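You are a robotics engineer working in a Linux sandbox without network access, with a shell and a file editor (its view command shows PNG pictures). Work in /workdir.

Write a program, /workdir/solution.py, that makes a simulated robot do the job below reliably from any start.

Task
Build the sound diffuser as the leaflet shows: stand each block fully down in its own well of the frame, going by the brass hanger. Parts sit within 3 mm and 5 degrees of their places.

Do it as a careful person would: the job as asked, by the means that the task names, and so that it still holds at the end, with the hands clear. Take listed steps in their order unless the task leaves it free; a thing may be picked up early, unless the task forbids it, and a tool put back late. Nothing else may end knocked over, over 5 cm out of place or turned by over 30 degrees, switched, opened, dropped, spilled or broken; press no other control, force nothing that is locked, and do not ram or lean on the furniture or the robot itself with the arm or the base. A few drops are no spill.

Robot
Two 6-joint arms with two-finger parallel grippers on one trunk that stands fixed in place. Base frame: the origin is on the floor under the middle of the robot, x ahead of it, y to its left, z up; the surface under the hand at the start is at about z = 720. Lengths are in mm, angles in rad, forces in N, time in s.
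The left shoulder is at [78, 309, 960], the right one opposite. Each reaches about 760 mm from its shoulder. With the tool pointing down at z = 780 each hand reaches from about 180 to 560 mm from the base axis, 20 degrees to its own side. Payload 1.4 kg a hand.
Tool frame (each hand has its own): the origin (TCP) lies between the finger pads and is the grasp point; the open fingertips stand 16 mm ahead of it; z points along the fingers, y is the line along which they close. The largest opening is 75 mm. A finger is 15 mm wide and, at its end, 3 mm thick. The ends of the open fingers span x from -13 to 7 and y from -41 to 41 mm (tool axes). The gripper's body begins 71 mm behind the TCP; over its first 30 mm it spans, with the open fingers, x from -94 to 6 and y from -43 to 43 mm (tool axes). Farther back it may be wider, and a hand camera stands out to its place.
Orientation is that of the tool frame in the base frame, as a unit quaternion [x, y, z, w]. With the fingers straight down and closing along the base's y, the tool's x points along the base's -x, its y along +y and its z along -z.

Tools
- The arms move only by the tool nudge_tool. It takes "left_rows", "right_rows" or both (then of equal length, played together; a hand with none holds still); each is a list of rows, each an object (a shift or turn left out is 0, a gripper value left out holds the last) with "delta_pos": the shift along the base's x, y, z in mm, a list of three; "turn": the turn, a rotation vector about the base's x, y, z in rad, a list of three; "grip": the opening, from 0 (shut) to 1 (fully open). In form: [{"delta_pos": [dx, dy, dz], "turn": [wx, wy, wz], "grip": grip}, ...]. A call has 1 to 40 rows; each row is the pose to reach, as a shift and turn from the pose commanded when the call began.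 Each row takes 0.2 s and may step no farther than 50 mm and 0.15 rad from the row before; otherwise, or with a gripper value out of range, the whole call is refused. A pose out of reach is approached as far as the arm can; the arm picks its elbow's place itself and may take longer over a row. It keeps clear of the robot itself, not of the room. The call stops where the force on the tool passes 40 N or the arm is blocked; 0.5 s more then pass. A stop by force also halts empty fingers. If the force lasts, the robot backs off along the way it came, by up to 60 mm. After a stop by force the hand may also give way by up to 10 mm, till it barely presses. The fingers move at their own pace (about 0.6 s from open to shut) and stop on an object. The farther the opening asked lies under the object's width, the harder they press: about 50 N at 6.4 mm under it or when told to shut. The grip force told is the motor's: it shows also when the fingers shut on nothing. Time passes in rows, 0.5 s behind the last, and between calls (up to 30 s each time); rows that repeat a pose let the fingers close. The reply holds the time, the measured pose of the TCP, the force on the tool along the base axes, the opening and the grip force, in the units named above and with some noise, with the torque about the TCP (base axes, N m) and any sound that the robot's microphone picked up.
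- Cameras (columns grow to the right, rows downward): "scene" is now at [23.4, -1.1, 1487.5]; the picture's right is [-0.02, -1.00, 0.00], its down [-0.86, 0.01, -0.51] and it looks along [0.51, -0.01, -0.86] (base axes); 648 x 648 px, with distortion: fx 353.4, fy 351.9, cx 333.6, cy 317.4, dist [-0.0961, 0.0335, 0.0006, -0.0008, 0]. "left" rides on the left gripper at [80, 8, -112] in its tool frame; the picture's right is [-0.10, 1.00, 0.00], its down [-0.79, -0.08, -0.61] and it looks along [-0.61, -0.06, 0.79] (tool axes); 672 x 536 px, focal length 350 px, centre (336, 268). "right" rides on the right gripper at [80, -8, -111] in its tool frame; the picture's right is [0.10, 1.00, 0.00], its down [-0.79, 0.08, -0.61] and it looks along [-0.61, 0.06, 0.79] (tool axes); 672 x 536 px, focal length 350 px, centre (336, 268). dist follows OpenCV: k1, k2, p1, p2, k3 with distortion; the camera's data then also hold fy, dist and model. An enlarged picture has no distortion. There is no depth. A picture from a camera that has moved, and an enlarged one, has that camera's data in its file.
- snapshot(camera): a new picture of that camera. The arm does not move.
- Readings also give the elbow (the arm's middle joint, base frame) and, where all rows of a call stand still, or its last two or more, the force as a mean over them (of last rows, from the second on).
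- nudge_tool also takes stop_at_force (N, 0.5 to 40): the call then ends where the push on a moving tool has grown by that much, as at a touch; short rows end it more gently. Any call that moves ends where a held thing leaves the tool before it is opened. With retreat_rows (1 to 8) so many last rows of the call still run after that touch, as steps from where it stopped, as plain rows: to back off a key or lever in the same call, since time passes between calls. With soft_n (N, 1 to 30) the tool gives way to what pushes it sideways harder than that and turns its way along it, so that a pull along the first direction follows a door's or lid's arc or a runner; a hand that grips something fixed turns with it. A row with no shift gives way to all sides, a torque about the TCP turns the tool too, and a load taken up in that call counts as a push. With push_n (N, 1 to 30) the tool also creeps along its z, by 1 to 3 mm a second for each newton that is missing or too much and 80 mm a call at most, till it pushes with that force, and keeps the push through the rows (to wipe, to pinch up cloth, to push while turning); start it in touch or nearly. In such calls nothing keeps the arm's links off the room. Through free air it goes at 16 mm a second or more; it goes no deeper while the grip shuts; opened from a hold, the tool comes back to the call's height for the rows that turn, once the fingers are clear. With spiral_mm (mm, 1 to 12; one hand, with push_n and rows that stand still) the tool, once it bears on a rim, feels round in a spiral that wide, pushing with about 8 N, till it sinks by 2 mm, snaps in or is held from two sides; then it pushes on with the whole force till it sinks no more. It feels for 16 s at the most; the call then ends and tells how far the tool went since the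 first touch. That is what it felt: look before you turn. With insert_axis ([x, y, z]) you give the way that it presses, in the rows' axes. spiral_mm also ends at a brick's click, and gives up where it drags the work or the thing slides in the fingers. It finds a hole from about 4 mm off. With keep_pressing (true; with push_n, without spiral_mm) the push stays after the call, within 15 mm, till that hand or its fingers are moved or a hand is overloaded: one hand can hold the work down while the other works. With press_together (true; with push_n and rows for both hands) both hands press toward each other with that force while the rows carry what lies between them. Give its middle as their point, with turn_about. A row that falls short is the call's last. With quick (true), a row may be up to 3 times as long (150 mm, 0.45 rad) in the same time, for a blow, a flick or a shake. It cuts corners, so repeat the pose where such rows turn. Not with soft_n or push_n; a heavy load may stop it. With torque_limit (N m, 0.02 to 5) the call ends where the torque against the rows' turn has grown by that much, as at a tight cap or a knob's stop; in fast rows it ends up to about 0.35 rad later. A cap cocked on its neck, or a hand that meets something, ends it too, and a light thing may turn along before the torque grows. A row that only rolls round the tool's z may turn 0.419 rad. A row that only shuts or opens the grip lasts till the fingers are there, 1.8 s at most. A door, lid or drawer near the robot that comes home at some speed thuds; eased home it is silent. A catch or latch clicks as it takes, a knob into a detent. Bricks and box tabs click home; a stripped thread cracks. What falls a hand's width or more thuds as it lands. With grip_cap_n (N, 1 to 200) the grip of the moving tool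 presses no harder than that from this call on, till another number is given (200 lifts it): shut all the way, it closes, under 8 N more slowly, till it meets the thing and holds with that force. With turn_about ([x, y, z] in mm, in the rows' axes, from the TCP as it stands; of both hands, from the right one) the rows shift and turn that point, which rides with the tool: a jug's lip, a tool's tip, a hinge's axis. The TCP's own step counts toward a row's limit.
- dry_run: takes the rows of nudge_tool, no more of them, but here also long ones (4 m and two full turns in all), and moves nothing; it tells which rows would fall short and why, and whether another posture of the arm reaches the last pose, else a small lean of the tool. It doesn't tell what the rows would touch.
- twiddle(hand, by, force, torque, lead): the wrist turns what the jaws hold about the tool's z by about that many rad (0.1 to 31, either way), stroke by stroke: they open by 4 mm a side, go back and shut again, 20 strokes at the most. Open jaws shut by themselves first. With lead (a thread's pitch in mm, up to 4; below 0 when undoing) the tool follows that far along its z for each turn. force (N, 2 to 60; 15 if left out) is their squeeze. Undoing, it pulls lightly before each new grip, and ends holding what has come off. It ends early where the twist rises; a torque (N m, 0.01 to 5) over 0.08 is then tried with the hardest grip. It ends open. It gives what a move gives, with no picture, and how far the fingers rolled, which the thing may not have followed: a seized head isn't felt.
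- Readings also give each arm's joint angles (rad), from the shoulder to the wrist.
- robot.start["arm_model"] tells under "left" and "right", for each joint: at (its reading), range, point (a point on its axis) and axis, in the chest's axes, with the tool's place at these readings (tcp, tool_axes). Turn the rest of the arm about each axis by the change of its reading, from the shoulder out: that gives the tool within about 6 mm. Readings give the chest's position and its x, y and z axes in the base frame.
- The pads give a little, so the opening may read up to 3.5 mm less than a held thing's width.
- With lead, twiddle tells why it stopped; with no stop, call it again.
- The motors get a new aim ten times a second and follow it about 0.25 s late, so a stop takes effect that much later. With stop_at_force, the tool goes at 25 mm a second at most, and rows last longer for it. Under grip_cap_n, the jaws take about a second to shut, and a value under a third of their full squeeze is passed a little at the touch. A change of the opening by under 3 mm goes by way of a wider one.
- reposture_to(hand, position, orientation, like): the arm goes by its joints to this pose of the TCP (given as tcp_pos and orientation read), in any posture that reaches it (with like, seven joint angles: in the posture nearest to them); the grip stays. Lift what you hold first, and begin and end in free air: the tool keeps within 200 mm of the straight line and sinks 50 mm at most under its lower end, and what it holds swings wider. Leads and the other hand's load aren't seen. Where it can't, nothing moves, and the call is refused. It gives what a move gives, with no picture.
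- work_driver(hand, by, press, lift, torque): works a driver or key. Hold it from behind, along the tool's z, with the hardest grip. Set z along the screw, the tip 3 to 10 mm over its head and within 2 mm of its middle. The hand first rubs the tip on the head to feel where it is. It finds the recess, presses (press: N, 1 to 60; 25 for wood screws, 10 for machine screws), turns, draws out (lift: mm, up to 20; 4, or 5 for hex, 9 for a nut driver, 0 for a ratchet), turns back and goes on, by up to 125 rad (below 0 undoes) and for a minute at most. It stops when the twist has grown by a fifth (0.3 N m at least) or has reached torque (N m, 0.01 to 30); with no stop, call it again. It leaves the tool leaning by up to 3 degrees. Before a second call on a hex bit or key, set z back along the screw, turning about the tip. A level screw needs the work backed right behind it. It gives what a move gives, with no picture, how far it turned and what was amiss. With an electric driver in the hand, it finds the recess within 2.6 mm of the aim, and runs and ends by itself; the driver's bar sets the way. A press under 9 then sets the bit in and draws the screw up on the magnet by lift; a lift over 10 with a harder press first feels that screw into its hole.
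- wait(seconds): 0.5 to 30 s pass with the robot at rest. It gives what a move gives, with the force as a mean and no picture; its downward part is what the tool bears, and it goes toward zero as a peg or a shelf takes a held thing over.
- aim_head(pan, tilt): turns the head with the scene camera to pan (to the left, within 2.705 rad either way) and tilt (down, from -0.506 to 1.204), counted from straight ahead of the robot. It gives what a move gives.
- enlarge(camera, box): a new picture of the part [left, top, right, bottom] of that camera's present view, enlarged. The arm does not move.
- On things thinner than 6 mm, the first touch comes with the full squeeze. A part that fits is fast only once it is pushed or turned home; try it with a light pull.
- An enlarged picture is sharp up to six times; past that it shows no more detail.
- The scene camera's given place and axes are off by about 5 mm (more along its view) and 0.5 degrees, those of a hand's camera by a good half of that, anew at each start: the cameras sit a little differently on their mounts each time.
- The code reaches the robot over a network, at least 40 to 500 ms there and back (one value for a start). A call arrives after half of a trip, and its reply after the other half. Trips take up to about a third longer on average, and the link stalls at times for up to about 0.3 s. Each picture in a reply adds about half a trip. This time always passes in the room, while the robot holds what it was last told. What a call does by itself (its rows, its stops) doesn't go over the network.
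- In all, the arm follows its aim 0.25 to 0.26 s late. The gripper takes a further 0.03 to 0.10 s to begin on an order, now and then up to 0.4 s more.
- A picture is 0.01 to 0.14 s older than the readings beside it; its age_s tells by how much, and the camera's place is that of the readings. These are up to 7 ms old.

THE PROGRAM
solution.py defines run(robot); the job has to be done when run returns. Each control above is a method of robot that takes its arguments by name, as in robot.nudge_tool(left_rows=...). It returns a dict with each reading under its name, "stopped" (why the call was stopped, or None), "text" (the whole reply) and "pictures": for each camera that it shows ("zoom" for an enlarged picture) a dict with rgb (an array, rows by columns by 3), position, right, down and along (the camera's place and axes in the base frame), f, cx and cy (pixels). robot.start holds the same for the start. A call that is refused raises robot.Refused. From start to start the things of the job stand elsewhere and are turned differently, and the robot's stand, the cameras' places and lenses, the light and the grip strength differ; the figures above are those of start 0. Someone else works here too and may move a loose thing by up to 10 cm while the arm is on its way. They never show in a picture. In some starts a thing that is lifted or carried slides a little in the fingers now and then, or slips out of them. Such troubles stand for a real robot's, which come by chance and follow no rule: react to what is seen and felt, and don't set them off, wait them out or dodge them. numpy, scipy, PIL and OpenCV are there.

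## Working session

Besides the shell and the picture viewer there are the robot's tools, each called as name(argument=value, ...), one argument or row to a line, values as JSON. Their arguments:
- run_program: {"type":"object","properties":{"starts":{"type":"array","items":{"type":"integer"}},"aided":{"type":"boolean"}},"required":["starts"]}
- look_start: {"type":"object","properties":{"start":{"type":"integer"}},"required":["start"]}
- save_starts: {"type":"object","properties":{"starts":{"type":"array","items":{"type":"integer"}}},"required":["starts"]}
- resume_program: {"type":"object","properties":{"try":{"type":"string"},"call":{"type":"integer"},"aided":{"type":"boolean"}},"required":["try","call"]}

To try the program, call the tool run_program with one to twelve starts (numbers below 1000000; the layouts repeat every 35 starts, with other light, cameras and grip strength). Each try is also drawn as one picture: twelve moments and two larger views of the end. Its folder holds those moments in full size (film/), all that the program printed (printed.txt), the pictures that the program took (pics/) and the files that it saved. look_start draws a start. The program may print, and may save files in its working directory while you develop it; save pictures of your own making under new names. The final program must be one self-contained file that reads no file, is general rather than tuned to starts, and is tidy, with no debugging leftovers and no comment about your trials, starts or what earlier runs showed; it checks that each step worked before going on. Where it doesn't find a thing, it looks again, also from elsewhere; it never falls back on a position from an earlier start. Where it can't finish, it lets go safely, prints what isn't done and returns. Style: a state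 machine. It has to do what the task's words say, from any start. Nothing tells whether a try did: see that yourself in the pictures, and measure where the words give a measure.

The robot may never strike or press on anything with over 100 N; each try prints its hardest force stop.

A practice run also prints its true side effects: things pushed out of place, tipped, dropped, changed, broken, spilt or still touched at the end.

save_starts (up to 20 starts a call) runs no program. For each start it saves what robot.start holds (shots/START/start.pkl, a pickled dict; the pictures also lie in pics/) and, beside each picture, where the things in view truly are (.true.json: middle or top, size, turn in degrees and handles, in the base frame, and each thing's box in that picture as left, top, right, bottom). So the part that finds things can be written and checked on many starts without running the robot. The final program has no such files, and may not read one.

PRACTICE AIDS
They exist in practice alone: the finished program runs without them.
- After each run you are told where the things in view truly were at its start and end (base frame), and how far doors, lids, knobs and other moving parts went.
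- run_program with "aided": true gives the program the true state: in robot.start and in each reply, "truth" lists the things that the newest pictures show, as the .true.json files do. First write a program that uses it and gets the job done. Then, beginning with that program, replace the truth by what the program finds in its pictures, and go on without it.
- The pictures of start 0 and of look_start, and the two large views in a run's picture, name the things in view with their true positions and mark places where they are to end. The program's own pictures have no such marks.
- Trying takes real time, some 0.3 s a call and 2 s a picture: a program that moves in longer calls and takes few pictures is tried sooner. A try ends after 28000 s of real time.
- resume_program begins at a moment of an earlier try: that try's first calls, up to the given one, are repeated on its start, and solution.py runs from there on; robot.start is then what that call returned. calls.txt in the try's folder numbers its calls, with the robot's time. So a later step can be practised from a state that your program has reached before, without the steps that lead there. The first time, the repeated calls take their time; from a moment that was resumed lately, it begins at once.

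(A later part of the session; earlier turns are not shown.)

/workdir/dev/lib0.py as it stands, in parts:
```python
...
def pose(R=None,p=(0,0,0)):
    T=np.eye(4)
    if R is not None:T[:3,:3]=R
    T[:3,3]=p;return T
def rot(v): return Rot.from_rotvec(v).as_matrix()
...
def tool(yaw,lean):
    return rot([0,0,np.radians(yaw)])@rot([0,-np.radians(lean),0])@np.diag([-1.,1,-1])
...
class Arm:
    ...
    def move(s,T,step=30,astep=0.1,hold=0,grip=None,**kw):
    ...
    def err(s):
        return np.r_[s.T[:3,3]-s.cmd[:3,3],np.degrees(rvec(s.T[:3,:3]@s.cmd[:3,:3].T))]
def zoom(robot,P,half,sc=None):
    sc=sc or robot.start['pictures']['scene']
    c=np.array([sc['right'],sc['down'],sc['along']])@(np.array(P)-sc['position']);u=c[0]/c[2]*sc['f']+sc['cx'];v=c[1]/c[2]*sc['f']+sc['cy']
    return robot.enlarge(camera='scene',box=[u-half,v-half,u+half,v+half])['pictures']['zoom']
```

View /tmp/g.png

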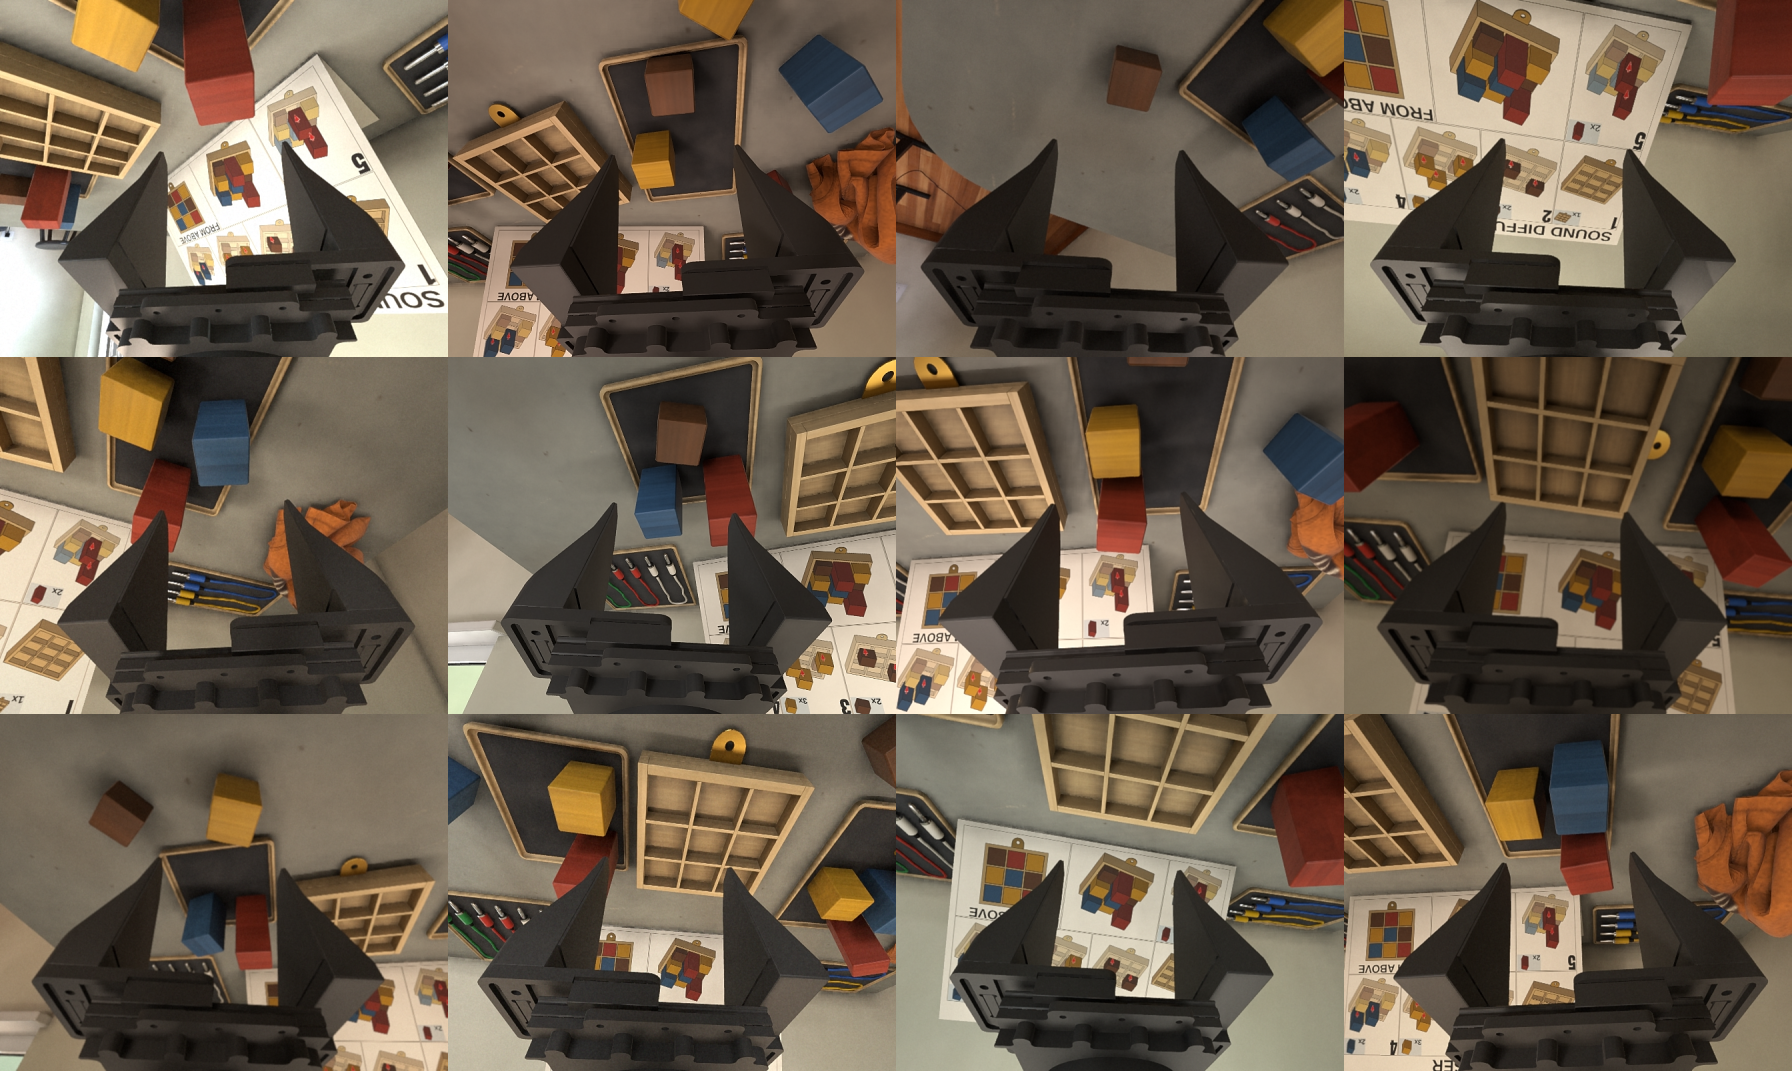

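```bash
cd /workdir; cat dev/lib0.py > solution.py; cat >> solution.py <<'E'
def run(robot):
    R=Arm(robot,'right');log=[]
    def rec(name,pic=True,box=None):
        p=None
        if pic: p=robot.enlarge(camera='right',box=box)['pictures']['zoom'] if box else robot.snapshot(camera='right')['pictures']['right']
        log.append(dict(hand='right',name=name,cmd=R.cmd,T=R.T,q=R.q,F=R.F,open=R.open,pic=p))
        print(name,R.err(),R.F,R.open,R.r['right_grasp_force'],R.r['time_s'])
    def rel(d,w=(0,0,0),**kw):
        T=R.cmd.copy();T[:3,3]+=d;T[:3,:3]=rot(np.radians(w))@T[:3,:3];return R.move(T,**kw)
    R.move(pose(tool(0,0),[250,-400,900]),hold=2)
    for g in (1,0.6,0.2):
        R.move(R.cmd,grip=g);rec('fingers',box=[40,60,632,532])
    R.move(pose(tool(0,10),[490,-127,870]),hold=2,grip=1);rec('frame')
    for ax in range(3):
        for s in (1,1,1,1,-1,-1,-1,-1,-1,-1,-1,-1,4):
            rel(np.eye(3)[ax]*s*1.5);rec(f'step{ax}{s:+d}')
    for s in (1,1,1,-1,-1,-1,-1,-1,-1,3):
        rel([0,0,0],[0,0,s]);rec(f'yaw{s:+d}')
    R.move(pose(tool(-10,15),[342,-272,870]),hold=2);rec('pre')
    R.move(pose(tool(-10,15),[342,-272,810]),hold=2);rec('pre2',box=[186,0,486,240])
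    R.move(pose(tool(-10,15),[342,-272,778]),hold=2,step=10);rec('at',box=[186,60,486,300])
    R.move(R.cmd,grip=0);rec('shut',box=[186,60,486,300])
    rel([0,0,60],hold=2);rec('lift',box=[186,60,486,300])
    log[-1]['scene']=zoom(robot,R.T[:3,3],55)
    r=rel([0,0,-75],step=5,stop_at_force=8);print(r['text'][:700]);rec('touch',False)
    R.cmd=R.T.copy()
    rel([0,0,0],hold=2);rec('hold',False)
    rel([0,0,30],hold=2);rec('up30',False)
    r=rel([0,0,-25],hold=2);rec('dn25',False)
    r=rel([0,0,0],hold=6,push_n=8);print(r['text'][:700]);rec('push',False)
    rel([0,0,0],hold=2);rec('hold',False)
    rel([0,0,30],hold=2);rec('up30',False)
    rel([0,0,-28],hold=2);rec('dn28',False)
    for i in range(6):
        rel([0,0,-2],hold=2);rec('dn2',False)
    rel([0,0,8]);R.move(R.cmd,grip=1);rel([0,0,80]);rec('end')
    pickle.dump(log,open('log.pkl','wb'))
E
```

```text
(no output)
```

run_program(
  starts=[0],
  aided=true,
)

```text
start 0: the program ran to its end; ended at 87 s after 136 calls; force stops 0; side effects: none; picture: runs/006_start0/film.png
truly, at the start (base frame, mm): diffuser frame middle [498.0, -127.0, 738.0], turned -89.0 degrees; red diffuser block middle [588.0, 78.0, 775.0], turned 44.0 degrees; yellow diffuser block middle [446.0, 238.0, 750.0], turned -30.0 degrees; blue diffuser block middle [537.0, 235.0, 760.0], turned 94.0 degrees; brown diffuser block middle [452.0, 114.0, 745.0], turned 167.0 degrees; blue diffuser block middle [527.0, -349.0, 765.0], turned -88.0 degrees; yellow diffuser block middle [342.0, -272.0, 750.0], turned -10.0 degrees; yellow diffuser block middle [516.0, 58.0, 755.0], turned -90.0 degrees; red diffuser block middle [501.0, -277.0, 775.0], turned 100.0 degrees; brown diffuser block middle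 [451.0, -352.0, 745.0], turned -88.0 degrees; orange t-shirt middle [648.0, 372.0, 755.0], its own corners (two of the hem, then the upper outer ends) [[653.0, 452.0, 722.0], [671.0, 377.0, 721.0], [550.0, 355.0, 721.0], [721.0, 432.0, 723.0]], the middle of its top edge [596.0, 280.0, 722.0], 17% lying open; square block tray middle [488.0, -312.0, 726.0], turned -88.0 degrees
truly, at the end (base frame, mm): diffuser frame middle [498.0, -127.0, 738.0], turned -89.0 degrees; red diffuser block middle [588.0, 78.0, 775.0], turned 44.0 degrees; yellow diffuser block middle [446.0, 238.0, 750.0], turned -30.0 degrees; blue diffuser block middle [537.0, 235.0, 760.0], turned 94.0 degrees; brown diffuser block middle [452.0, 114.0, 745.0], turned 167.0 degrees; blue diffuser block middle [527.0, -349.0, 765.0], turned -88.0 degrees; yellow diffuser block middle [342.0, -272.0, 750.0], turned -10.0 degrees; yellow diffuser block middle [516.0, 58.0, 755.0], turned -90.0 degrees; red diffuser block middle [501.0, -277.0, 775.0], turned 100.0 degrees; brown diffuser block middle [451.0, -352.0, 745.0], turned -88.0 degrees; square block tray middle [488.0, -312.0, 726.0], turned -88.0 degrees; orange t-shirt middle [648.0, 372.0, 755.0], its own corners (two of the hem, then the upper outer ends) [[653.0, 452.0, 722.0], [671.0, 377.0, 721.0], [550.0, 355.0, 721.0], [721.0, 432.0, 723.0]], the middle of its top edge [596.0, 280.0, 722.0], 17% lying open; white patch plug middle [716.0, -384.0, 732.0], turned -90.0 degrees; long block tray middle [516.0, 96.0, 726.0], turned -90.0 degrees; white patch plug middle [716.0, -422.0, 732.0], turned -90.0 degrees; red patch plug middle [716.0, -460.0, 732.0], turned -90.0 degrees
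p_pos: [361.7, 479.2, 945.0]
left_orientation: [-0.005, 1.0, 0.004, 0.003]
left_ft_force: [0.4, -0.2, 0.0]
left_wrist_torque: [0.02, 0.01, 0.01]
left_opening: 75.0
left_grasp_force: 0.0
left_joint angles: [-0.478, 0.454, 0.0, 1.403, 1.276, 1.576, -0.468]
left_elbow: [180.9, 362.0, 1197.0]
right_tcp_pos: [339.3, -272.3, 779.6]
right_orientation: [0.09, 0.988, -0.014, 0.125]
right_ft_force: [-0.4, -0.1, 3.3]
right_wrist_torque: [0.06, -0.1, -0.03]
right_opening: 44.0
right_grasp_force: 49.8
right_joint angles: [0.099, 0.297, 0.0, 2.361, 0.243, 1.644, 0.272]
right_elbow: [157.0, -290.1, 1211.8]
right joints allow a turn about the tool's z of: [1.745, -2.443]
chest position: 
touch [-2.7  -0.3  16.6  -0.19  0.6  -0.45] [-0.4 -0.1  3.3] 44.0 49.8 66.5
hold [ 0.1   0.1   0.2  -0.01 -0.11  0.  ] [-0.9 -1.1  2. ] 44.0 50.6 67.7
up30 [-0.7   0.2  -1.9  -0.    0.11  0.11] [ 0.8 -0.1 -3. ] 44.0 50.1 68.9
dn25 [-1.5  -0.1   0.6   0.02  0.34  0.11] [ 0.3 -0.7  1.9] 44.0 50.0 70.1
time_s: 72.1
left_tcp_pos: [361.7, 479.2, 945.0]
left_orientation: [-0.005, 1.0, 0.004, 0.003]
left_ft_force: [0.0, 0.2, 0.1]
left_mean force: [0.03, 0.17, 0.13]
left_wrist_torque: [0.02, 0.0, 0.01]
left_opening: 75.0
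left_grasp_force: 0.0
left_joint angles: [-0.478, 0.454, 0.0, 1.403, 1.276, 1.576, -0.468]
left_elbow: [180.9, 362.0, 1197.0]
right_tcp_pos: [338.6, -272.7, 779.5]
right_orientation: [0.09, 0.989, -0.014, 0.12]
right_ft_force: [-0.2, 0.1, 9.5]
right_mean force: [-2.52, -0.11, 7.69]
right_wrist_torque: [0.14, -0.16, 0.03]
right_opening: 44.0
right_grasp_force: 50.0
right_joint angles: [0.099, 0.302, 0.0, 2.354, 0.255, 1.644, 0.272]
right_elbow: [158.0, -290.2, 1212.2]
right join
push [-0.7  -0.4  -5.1   0.05  0.58  0.  ] [-0.2  0.1  9.5] 44.0 50.0 72.1
hold [-0.5  -0.3  -5.1   0.05  0.58  0.  ] [-0.8  0.2  9.1] 44.0 50.1 73.2
up30 [ 0.8   0.1  -8.4   0.01  0.11 -0.  ] [ 1.1  0.4 -3.2] 44.0 50.2 74.4
dn28 [ 0.2   0.3  -5.5   0.02  0.34  0.11] [-0.4 -1.6  2.7] 44.0 50.1 75.6
dn2 [ 0.1   0.3  -5.1   0.02  0.34  0.11] [-1.5  0.4  5.8] 44.0 50.0 76.8
dn2 [ 0.1   0.3  -3.7   0.02  0.34  0.11] [-2.2 -0.7 15.1] 44.0 50.0 78.0
dn2 [ 0.3   0.3  -2.2   0.02  0.34  0.11] [-4.  -0.3 21.9] 44.0 50.3 79.2
dn2 [ 0.    0.2  -1.7  -0.06  0.59 -0.01] [-4.7 -0.5 27.5] 44.0 49.3 80.3
dn2 [-0.7   0.   -1.3   0.06  0.69  0.  ] [-4.  -0.5 28.8] 44.0 49.7 81.5
dn2 [-0.9   0.    0.2  -0.05  0.7  -0.01] [-5.4 -0.3 36.7] 44.0 50.1 82.7
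end [ 6.8   0.3  -8.9   0.2  -1.53  0.04] [-0.1 -0.1 -1.7] 75.0 0.1 86.9
```

```bash
cd /workdir; head -60 runs/006_start0/printed.txt | cut -c1-150; python3 -c "
import pickle,numpy as np,cv2
L=pickle.load(open('runs/006_start0/log.pkl','rb'))
n={e['name']:e for e in L}
ims=[L[0]['pic']['rgb'],L[2]['pic']['rgb'],n['pre2']['pic']['rgb'],n['at']['pic']['rgb'],n['lift']['pic']['rgb'],cv2.resize(n['lift']['scene']['rgb'][60:577],(672,536))]
cv2.imwrite('/tmp/g.png',np.vstack([np.hstack(ims[i:i+3]) for i in (0,3)])[...,::-1])
"
```

```text
fingers [-0.4  -1.2  -0.1   0.11  0.46  0.34] [ 1.7 -0.9 -0.5] 75.0 0.0 3.0
fingers [-0.4  -1.5  -0.1   0.11  0.34  0.23] [ 2.4 -1.6  0.1] 45.0 0.1 4.1
fingers [-0.6  -1.1  -0.2   0.11  0.34  0.23] [ 2.  -1.2  0.4] 15.0 0.0 5.2
frame [ 0.2   0.5   0.8   0.53 -0.21  0.51] [-6.7 -3.  -0.8] 75.0 0.1 8.9
step0+1 [ 0.9   0.9   0.7   0.54 -0.33  0.39] [-6.4 -2.4 -1. ] 75.0 0.1 9.8
step0+1 [ 0.1   1.    1.1   0.54 -0.21  0.39] [-6.7 -3.5 -1. ] 75.0 0.0 10.7
step0+1 [ 0.9   1.5   0.7   0.55 -0.33  0.28] [-6.6 -2.9 -0.9] 75.0 0.1 11.7
step0+1 [ 1.1   1.8   1.1   0.55 -0.33  0.28] [-7.  -2.7 -0.1] 75.0 0.1 12.6
step0-1 [1.2  1.5  0.4  0.44 0.02 0.27] [2.8 0.6 1.3] 75.0 0.1 13.5
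step0-1 [ 0.3   1.4  -1.2   0.31  0.24  0.37] [5.4 2.8 0.5] 75.0 0.0 14.4
step0-1 [-1.7   0.2  -2.7   0.07  0.82  0.47] [ 7.2  1.5 -0.7] 75.0 0.1 15.3
step0-1 [-1.2   0.6  -1.8   0.07  0.82  0.47] [7.6 3.8 0.7] 75.0 0.1 16.2
step0-1 [-2.4  -0.4  -2.1   0.08  0.94  0.35] [5.7 2.5 0.6] 75.0 0.1 17.1
step0-1 [-2.   -0.2  -2.4   0.08  0.94  0.35] [7.1 2.3 0.2] 75.0 0.1 18.0
step0-1 [-1.8  -0.2  -2.2   0.08  0.82  0.35] [7.  1.9 1.5] 75.0 0.1 18.9
step0-1 [-2.    0.   -1.9   0.08  0.82  0.35] [ 6.8  2.9 -0.4] 75.0 0.1 19.9
step0+4 [ 0.8   1.6   1.1   0.57 -0.33  0.05] [-5.7 -2.1 -1.2] 75.0 0.1 20.8
step1+1 [ 1.    1.    1.8   0.55 -0.33  0.28] [-6.1 -2.7 -0.9] 75.0 0.0 21.7
step1+1 [ 0.2   0.6   1.4   0.54 -0.21  0.39] [-5.5 -3.5 -0.7] 75.0 0.0 22.6
step1+1 [ 0.    1.4   1.9   0.54 -0.21  0.39] [-5.7 -2.7 -0.3] 75.0 0.0 23.5
step1+1 [ 0.6   0.9   1.5   0.54 -0.21  0.39] [-6.2 -2.7 -0.3] 75.0 0.1 24.4
step1-1 [ 0.9   1.9   1.4   0.55 -0.21  0.28] [ 0.7 -0.3  0.9] 75.0 0.0 25.4
step1-1 [0.1  1.5  0.2  0.45 0.02 0.15] [2.7 1.6 1.4] 75.0 0.1 26.3
step1-1 [-0.4   1.9  -0.1   0.46  0.24  0.04] [3.7 2.9 1.5] 75.0 0.1 27.2
step1-1 [-2.2   1.2  -2.1   0.24  0.6  -0.09] [4.9 3.3 0.3] 75.0 0.0 28.1
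step1-1 [-1.8   1.7  -2.    0.25  0.6  -0.21] [6.9 3.1 0.5] 75.0 0.1 29.0
step1-1 [-1.9   0.8  -2.3   0.14  0.71 -0.33] [ 6.1  2.  -0.2] 75.0 0.0 29.9
step1-1 [-2.    1.2  -2.5   0.16  0.71 -0.56] [6.4 2.1 0.8] 75.0 0.2 30.8
step1-1 [-2.1   0.6  -2.2   0.06  0.82 -0.68] [6.4 2.7 1.1] 75.0 0.1 31.7
step1+4 [-1.2  -0.2  -0.4   0.24  0.24 -0.09] [-4.5 -1.1 -0.7] 75.0 0.0 32.6
step2+1 [ 0.9   0.9   0.7   0.47 -0.21 -0.07] [-4.5 -2.2 -0.9] 75.0 0.1 33.6
step2+1 [ 0.3   0.5  -0.6   0.36  0.02 -0.2 ] [-3.6 -2.3 -1.1] 75.0 0.1 34.5
step2+1 [ 1.3   0.6  -0.3   0.36 -0.1  -0.2 ] [-4.4 -1.8 -1.7] 75.0 0.0 35.4
step2+1 [ 0.7   1.5  -0.3   0.35 -0.1  -0.08] [-3.8 -1.4 -2. ] 75.0 0.1 36.3
step2-1 [ 0.2   1.2   0.7   0.35  0.02 -0.08] [2.9 0.9 0.8] 75.0 0.1 37.2
step2-1 [ 0.1   0.7   1.7   0.36  0.13 -0.2 ] [0.9 0.7 1.1] 75.0 0.1 38.1
step2-1 [-1.5   0.2   1.2   0.25  0.36 -0.21] [ 2.6 -0.1  1.3] 75.0 0.0 39.0
step2-1 [-1.3   0.3   2.    0.35  0.24 -0.08] [2.2 0.3 1.7] 75.0 0.1 39.9
step2-1 [-1.3   0.5   2.1   0.35  0.24 -0.08] [1.6 0.5 1.4] 75.0 0.0 40.8
step2-1 [-1.3   0.    2.    0.35  0.24 -0.08] [2.1 1.2 1. ] 75.0 0.1 41.7
step2-1 [-1.6   0.1   2.3   0.35  0.24 -0.08] [1.  0.8 1.6] 75.0 0.0 42.7
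step2-1 [-1.5   0.7   2.4   0.35  0.24 -0.08] [-0.2 -0.6  1.8] 75.0 0.1 43.6
step2+4 [ 0.8   1.3  -0.2   0.46 -0.21  0.04] [-3.6 -1.2 -1.3] 75.0 0.0 44.5
yaw+1 [ 0.4   1.1   0.2   0.43 -0.09 -0.62] [-5.5 -1.9 -0.9] 75.0 0.0 45.4
yaw+1 [ 0.3   1.3   0.6   0.23 -0.09 -0.71] [3.7 1.5 0.8] 75.0 0.1 46.3
yaw+1 [ 0.4   1.    0.5   0.16 -0.21 -0.8 ] [-3.7 -1.6 -1.5] 75.0 0.0 47.2
yaw-1 [ 0.5   0.1   0.8   0.17 -0.21  0.08] [3.2 0.9 0.8] 75.0 0.1 48.1
yaw-1 [-1.    0.   -0.9   0.08  0.13  0.73] [5.  1.4 0.4] 75.0 0.0 49.1
yaw-1 [ 0.6   0.2   0.5   0.27 -0.1   0.83] [-5.  -1.5 -0.5] 75.0 0.0 50.0
yaw-1 [-0.2   0.7   0.1   0.24  0.01  0.91] [2.8 1.1 1.3] 75.0 0.0 50.9
yaw-1 [-0.1   1.5   0.4   0.32 -0.1   0.99] [-4.2 -2.5 -1.9] 75.0 0.1 51.8
yaw-1 [-1.9   0.3  -1.8   0.09  0.36  0.71] [5.3 2.1 0.3] 75.0 0.1 52.7
yaw+3 [-1.9  -0.1  -1.9  -0.01  0.24 -1.15] [ 1.   0.  -0.3] 75.0 0.1 53.6
pre [-1.6   0.6  -0.4  -0.08  0.47 -0.55] [2.6 0.3 0. ] 75.0 0.1 56.1
pre2 [-1.5   0.5   0.8  -0.09  0.24 -0.54] [-0.8  1.1  2.3] 75.0 0.1 57.6
at [-0.5   0.5   1.4  -0.11  0.12 -0.55] [-0.3  0.7  1.3] 75.0 0.0 59.5
shut [-0.5   0.1   1.3  -0.11  0.25 -0.43] [-0.4  0.   4.1] 44.0 49.8 61.4
lift [-0.3   0.   -1.6  -0.03 -0.12 -0.42] [ 0.7 -1.  -2.4] 44.0 50.2 62.9
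STOP stopped in row 14 (right hand): the force on the tool changed by as much as was asked; the commanded pose now lies on the row's line, as far alon
time_s: 66.5
```

View /tmp/g.png

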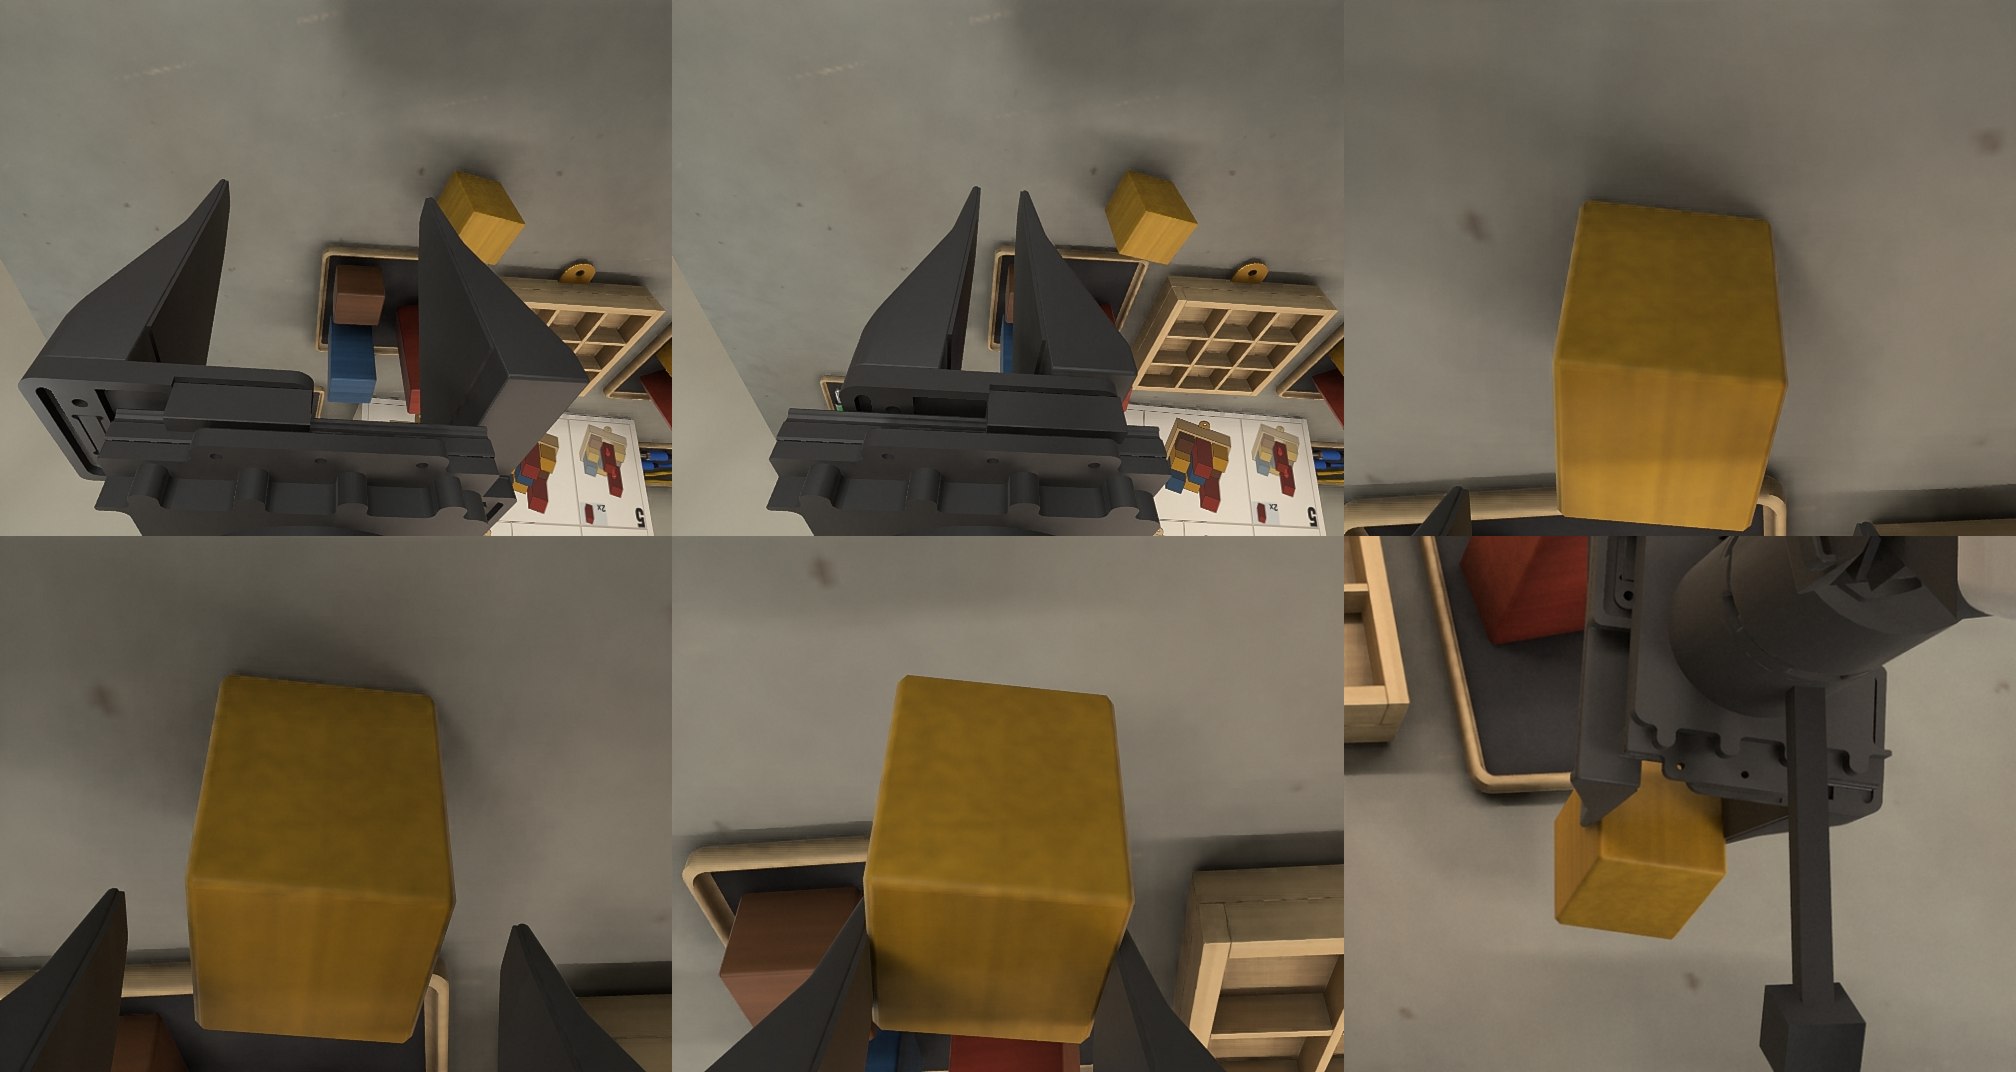

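```bash
cd /workdir; grep -h STOP runs/006_start0/printed.txt; cat > dev/col0.py <<'E'
import pickle,numpy as np,cv2
S=[0,1,2,3,4,7,9,10,13,14,17,19]
def white(rgb):
    x=np.log(rgb.reshape(-1,3)[::7].astype('f')+3);c=np.c_[x[:,0]-x[:,1],x[:,2]-x[:,1]]
    ok=(x[:,1]>np.log(55))&(x.max(1)<np.log(240));m=np.array([.05,-.12])
    for r in (.25,.15,.1,.07):
        k=ok&(np.linalg.norm(c-m,axis=1)<r);m=np.median(c[k],0)
    return m,np.median(x[k,1])
Hs=[]
for kind in ('scene','hand'):
  H=0;H2=0
  for s in S:
    d=pickle.load(open(f'runs/005_start{s}/log.pkl','rb'))
    pics=[t['rgb'][150:] for t in d['tiles']] if kind=='scene' else [h['pic']['rgb'][:200] for h in d['hand'][:9]]
    o=[]
    for rgb in pics:
        m,l=white(rgb);o.append('%.2f,%.2f,%d'%(m[0],m[1],np.exp(l)))
        x=np.log(cv2.GaussianBlur(rgb,(0,0),1).reshape(-1,3).astype('f')+3);c=np.c_[x[:,0]-x[:,1],x[:,2]-x[:,1]]-m
        H=H+np.histogram2d(c[:,1],c[:,0],bins=(300,250),range=[(-2,1),(-1,1.5)])[0]
    if s in(0,1,14):print(kind,s,' '.join(o))
  g=cv2.applyColorMap((np.clip(np.log1p(H)/9,0,1)*255).astype('uint8'),cv2.COLORMAP_JET);g=cv2.resize(g,None,fx=3,fy=3,interpolation=0)
  for a in np.arange(-1,1.5,.25):
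      u=int((a+1)*300);g[:,u]=128;cv2.putText(g,'%.2f'%a,(u,12),0,.4,(255,255,255))
  for a in np.arange(-2,1,.25):
      u=int((a+2)*300);g[u]=128;cv2.putText(g,'%.2f'%a,(0,u),0,.4,(255,255,255))
  Hs.append(g)
cv2.imwrite('/tmp/g.png',np.hstack(Hs))
E
python3 dev/col0.py
```

```text
STOP stopped in row 14 (right hand): the force on the tool changed by as much as was asked; the commanded pose now lies on the row's line, as far along as the tool got
scene 0 0.08,-0.14,118 0.07,-0.13,134
scene 1 0.12,-0.15,94 0.12,-0.15,111
scene 14 0.11,-0.17,150 0.10,-0.15,171
hand 0 0.06,-0.13,153 0.05,-0.12,146 0.05,-0.12,125 0.05,-0.12,150 0.05,-0.12,148 0.04,-0.11,121 0.05,-0.12,135 0.04,-0.12,137 0.04,-0.12,122
hand 1 0.14,-0.15,121 0.15,-0.15,92 0.14,-0.14,104 0.14,-0.14,108 0.14,-0.14,99 0.07,-0.12,127 0.07,-0.12,106 0.07,-0.12,117 0.07,-0.12,132
hand 14 0.16,-0.22,118 0.14,-0.20,117 0.15,-0.21,125 0.14,-0.19,122 0.15,-0.21,128 0.05,-0.12,127 0.07,-0.13,110 0.06,-0.14,132 0.06,-0.12,131
```

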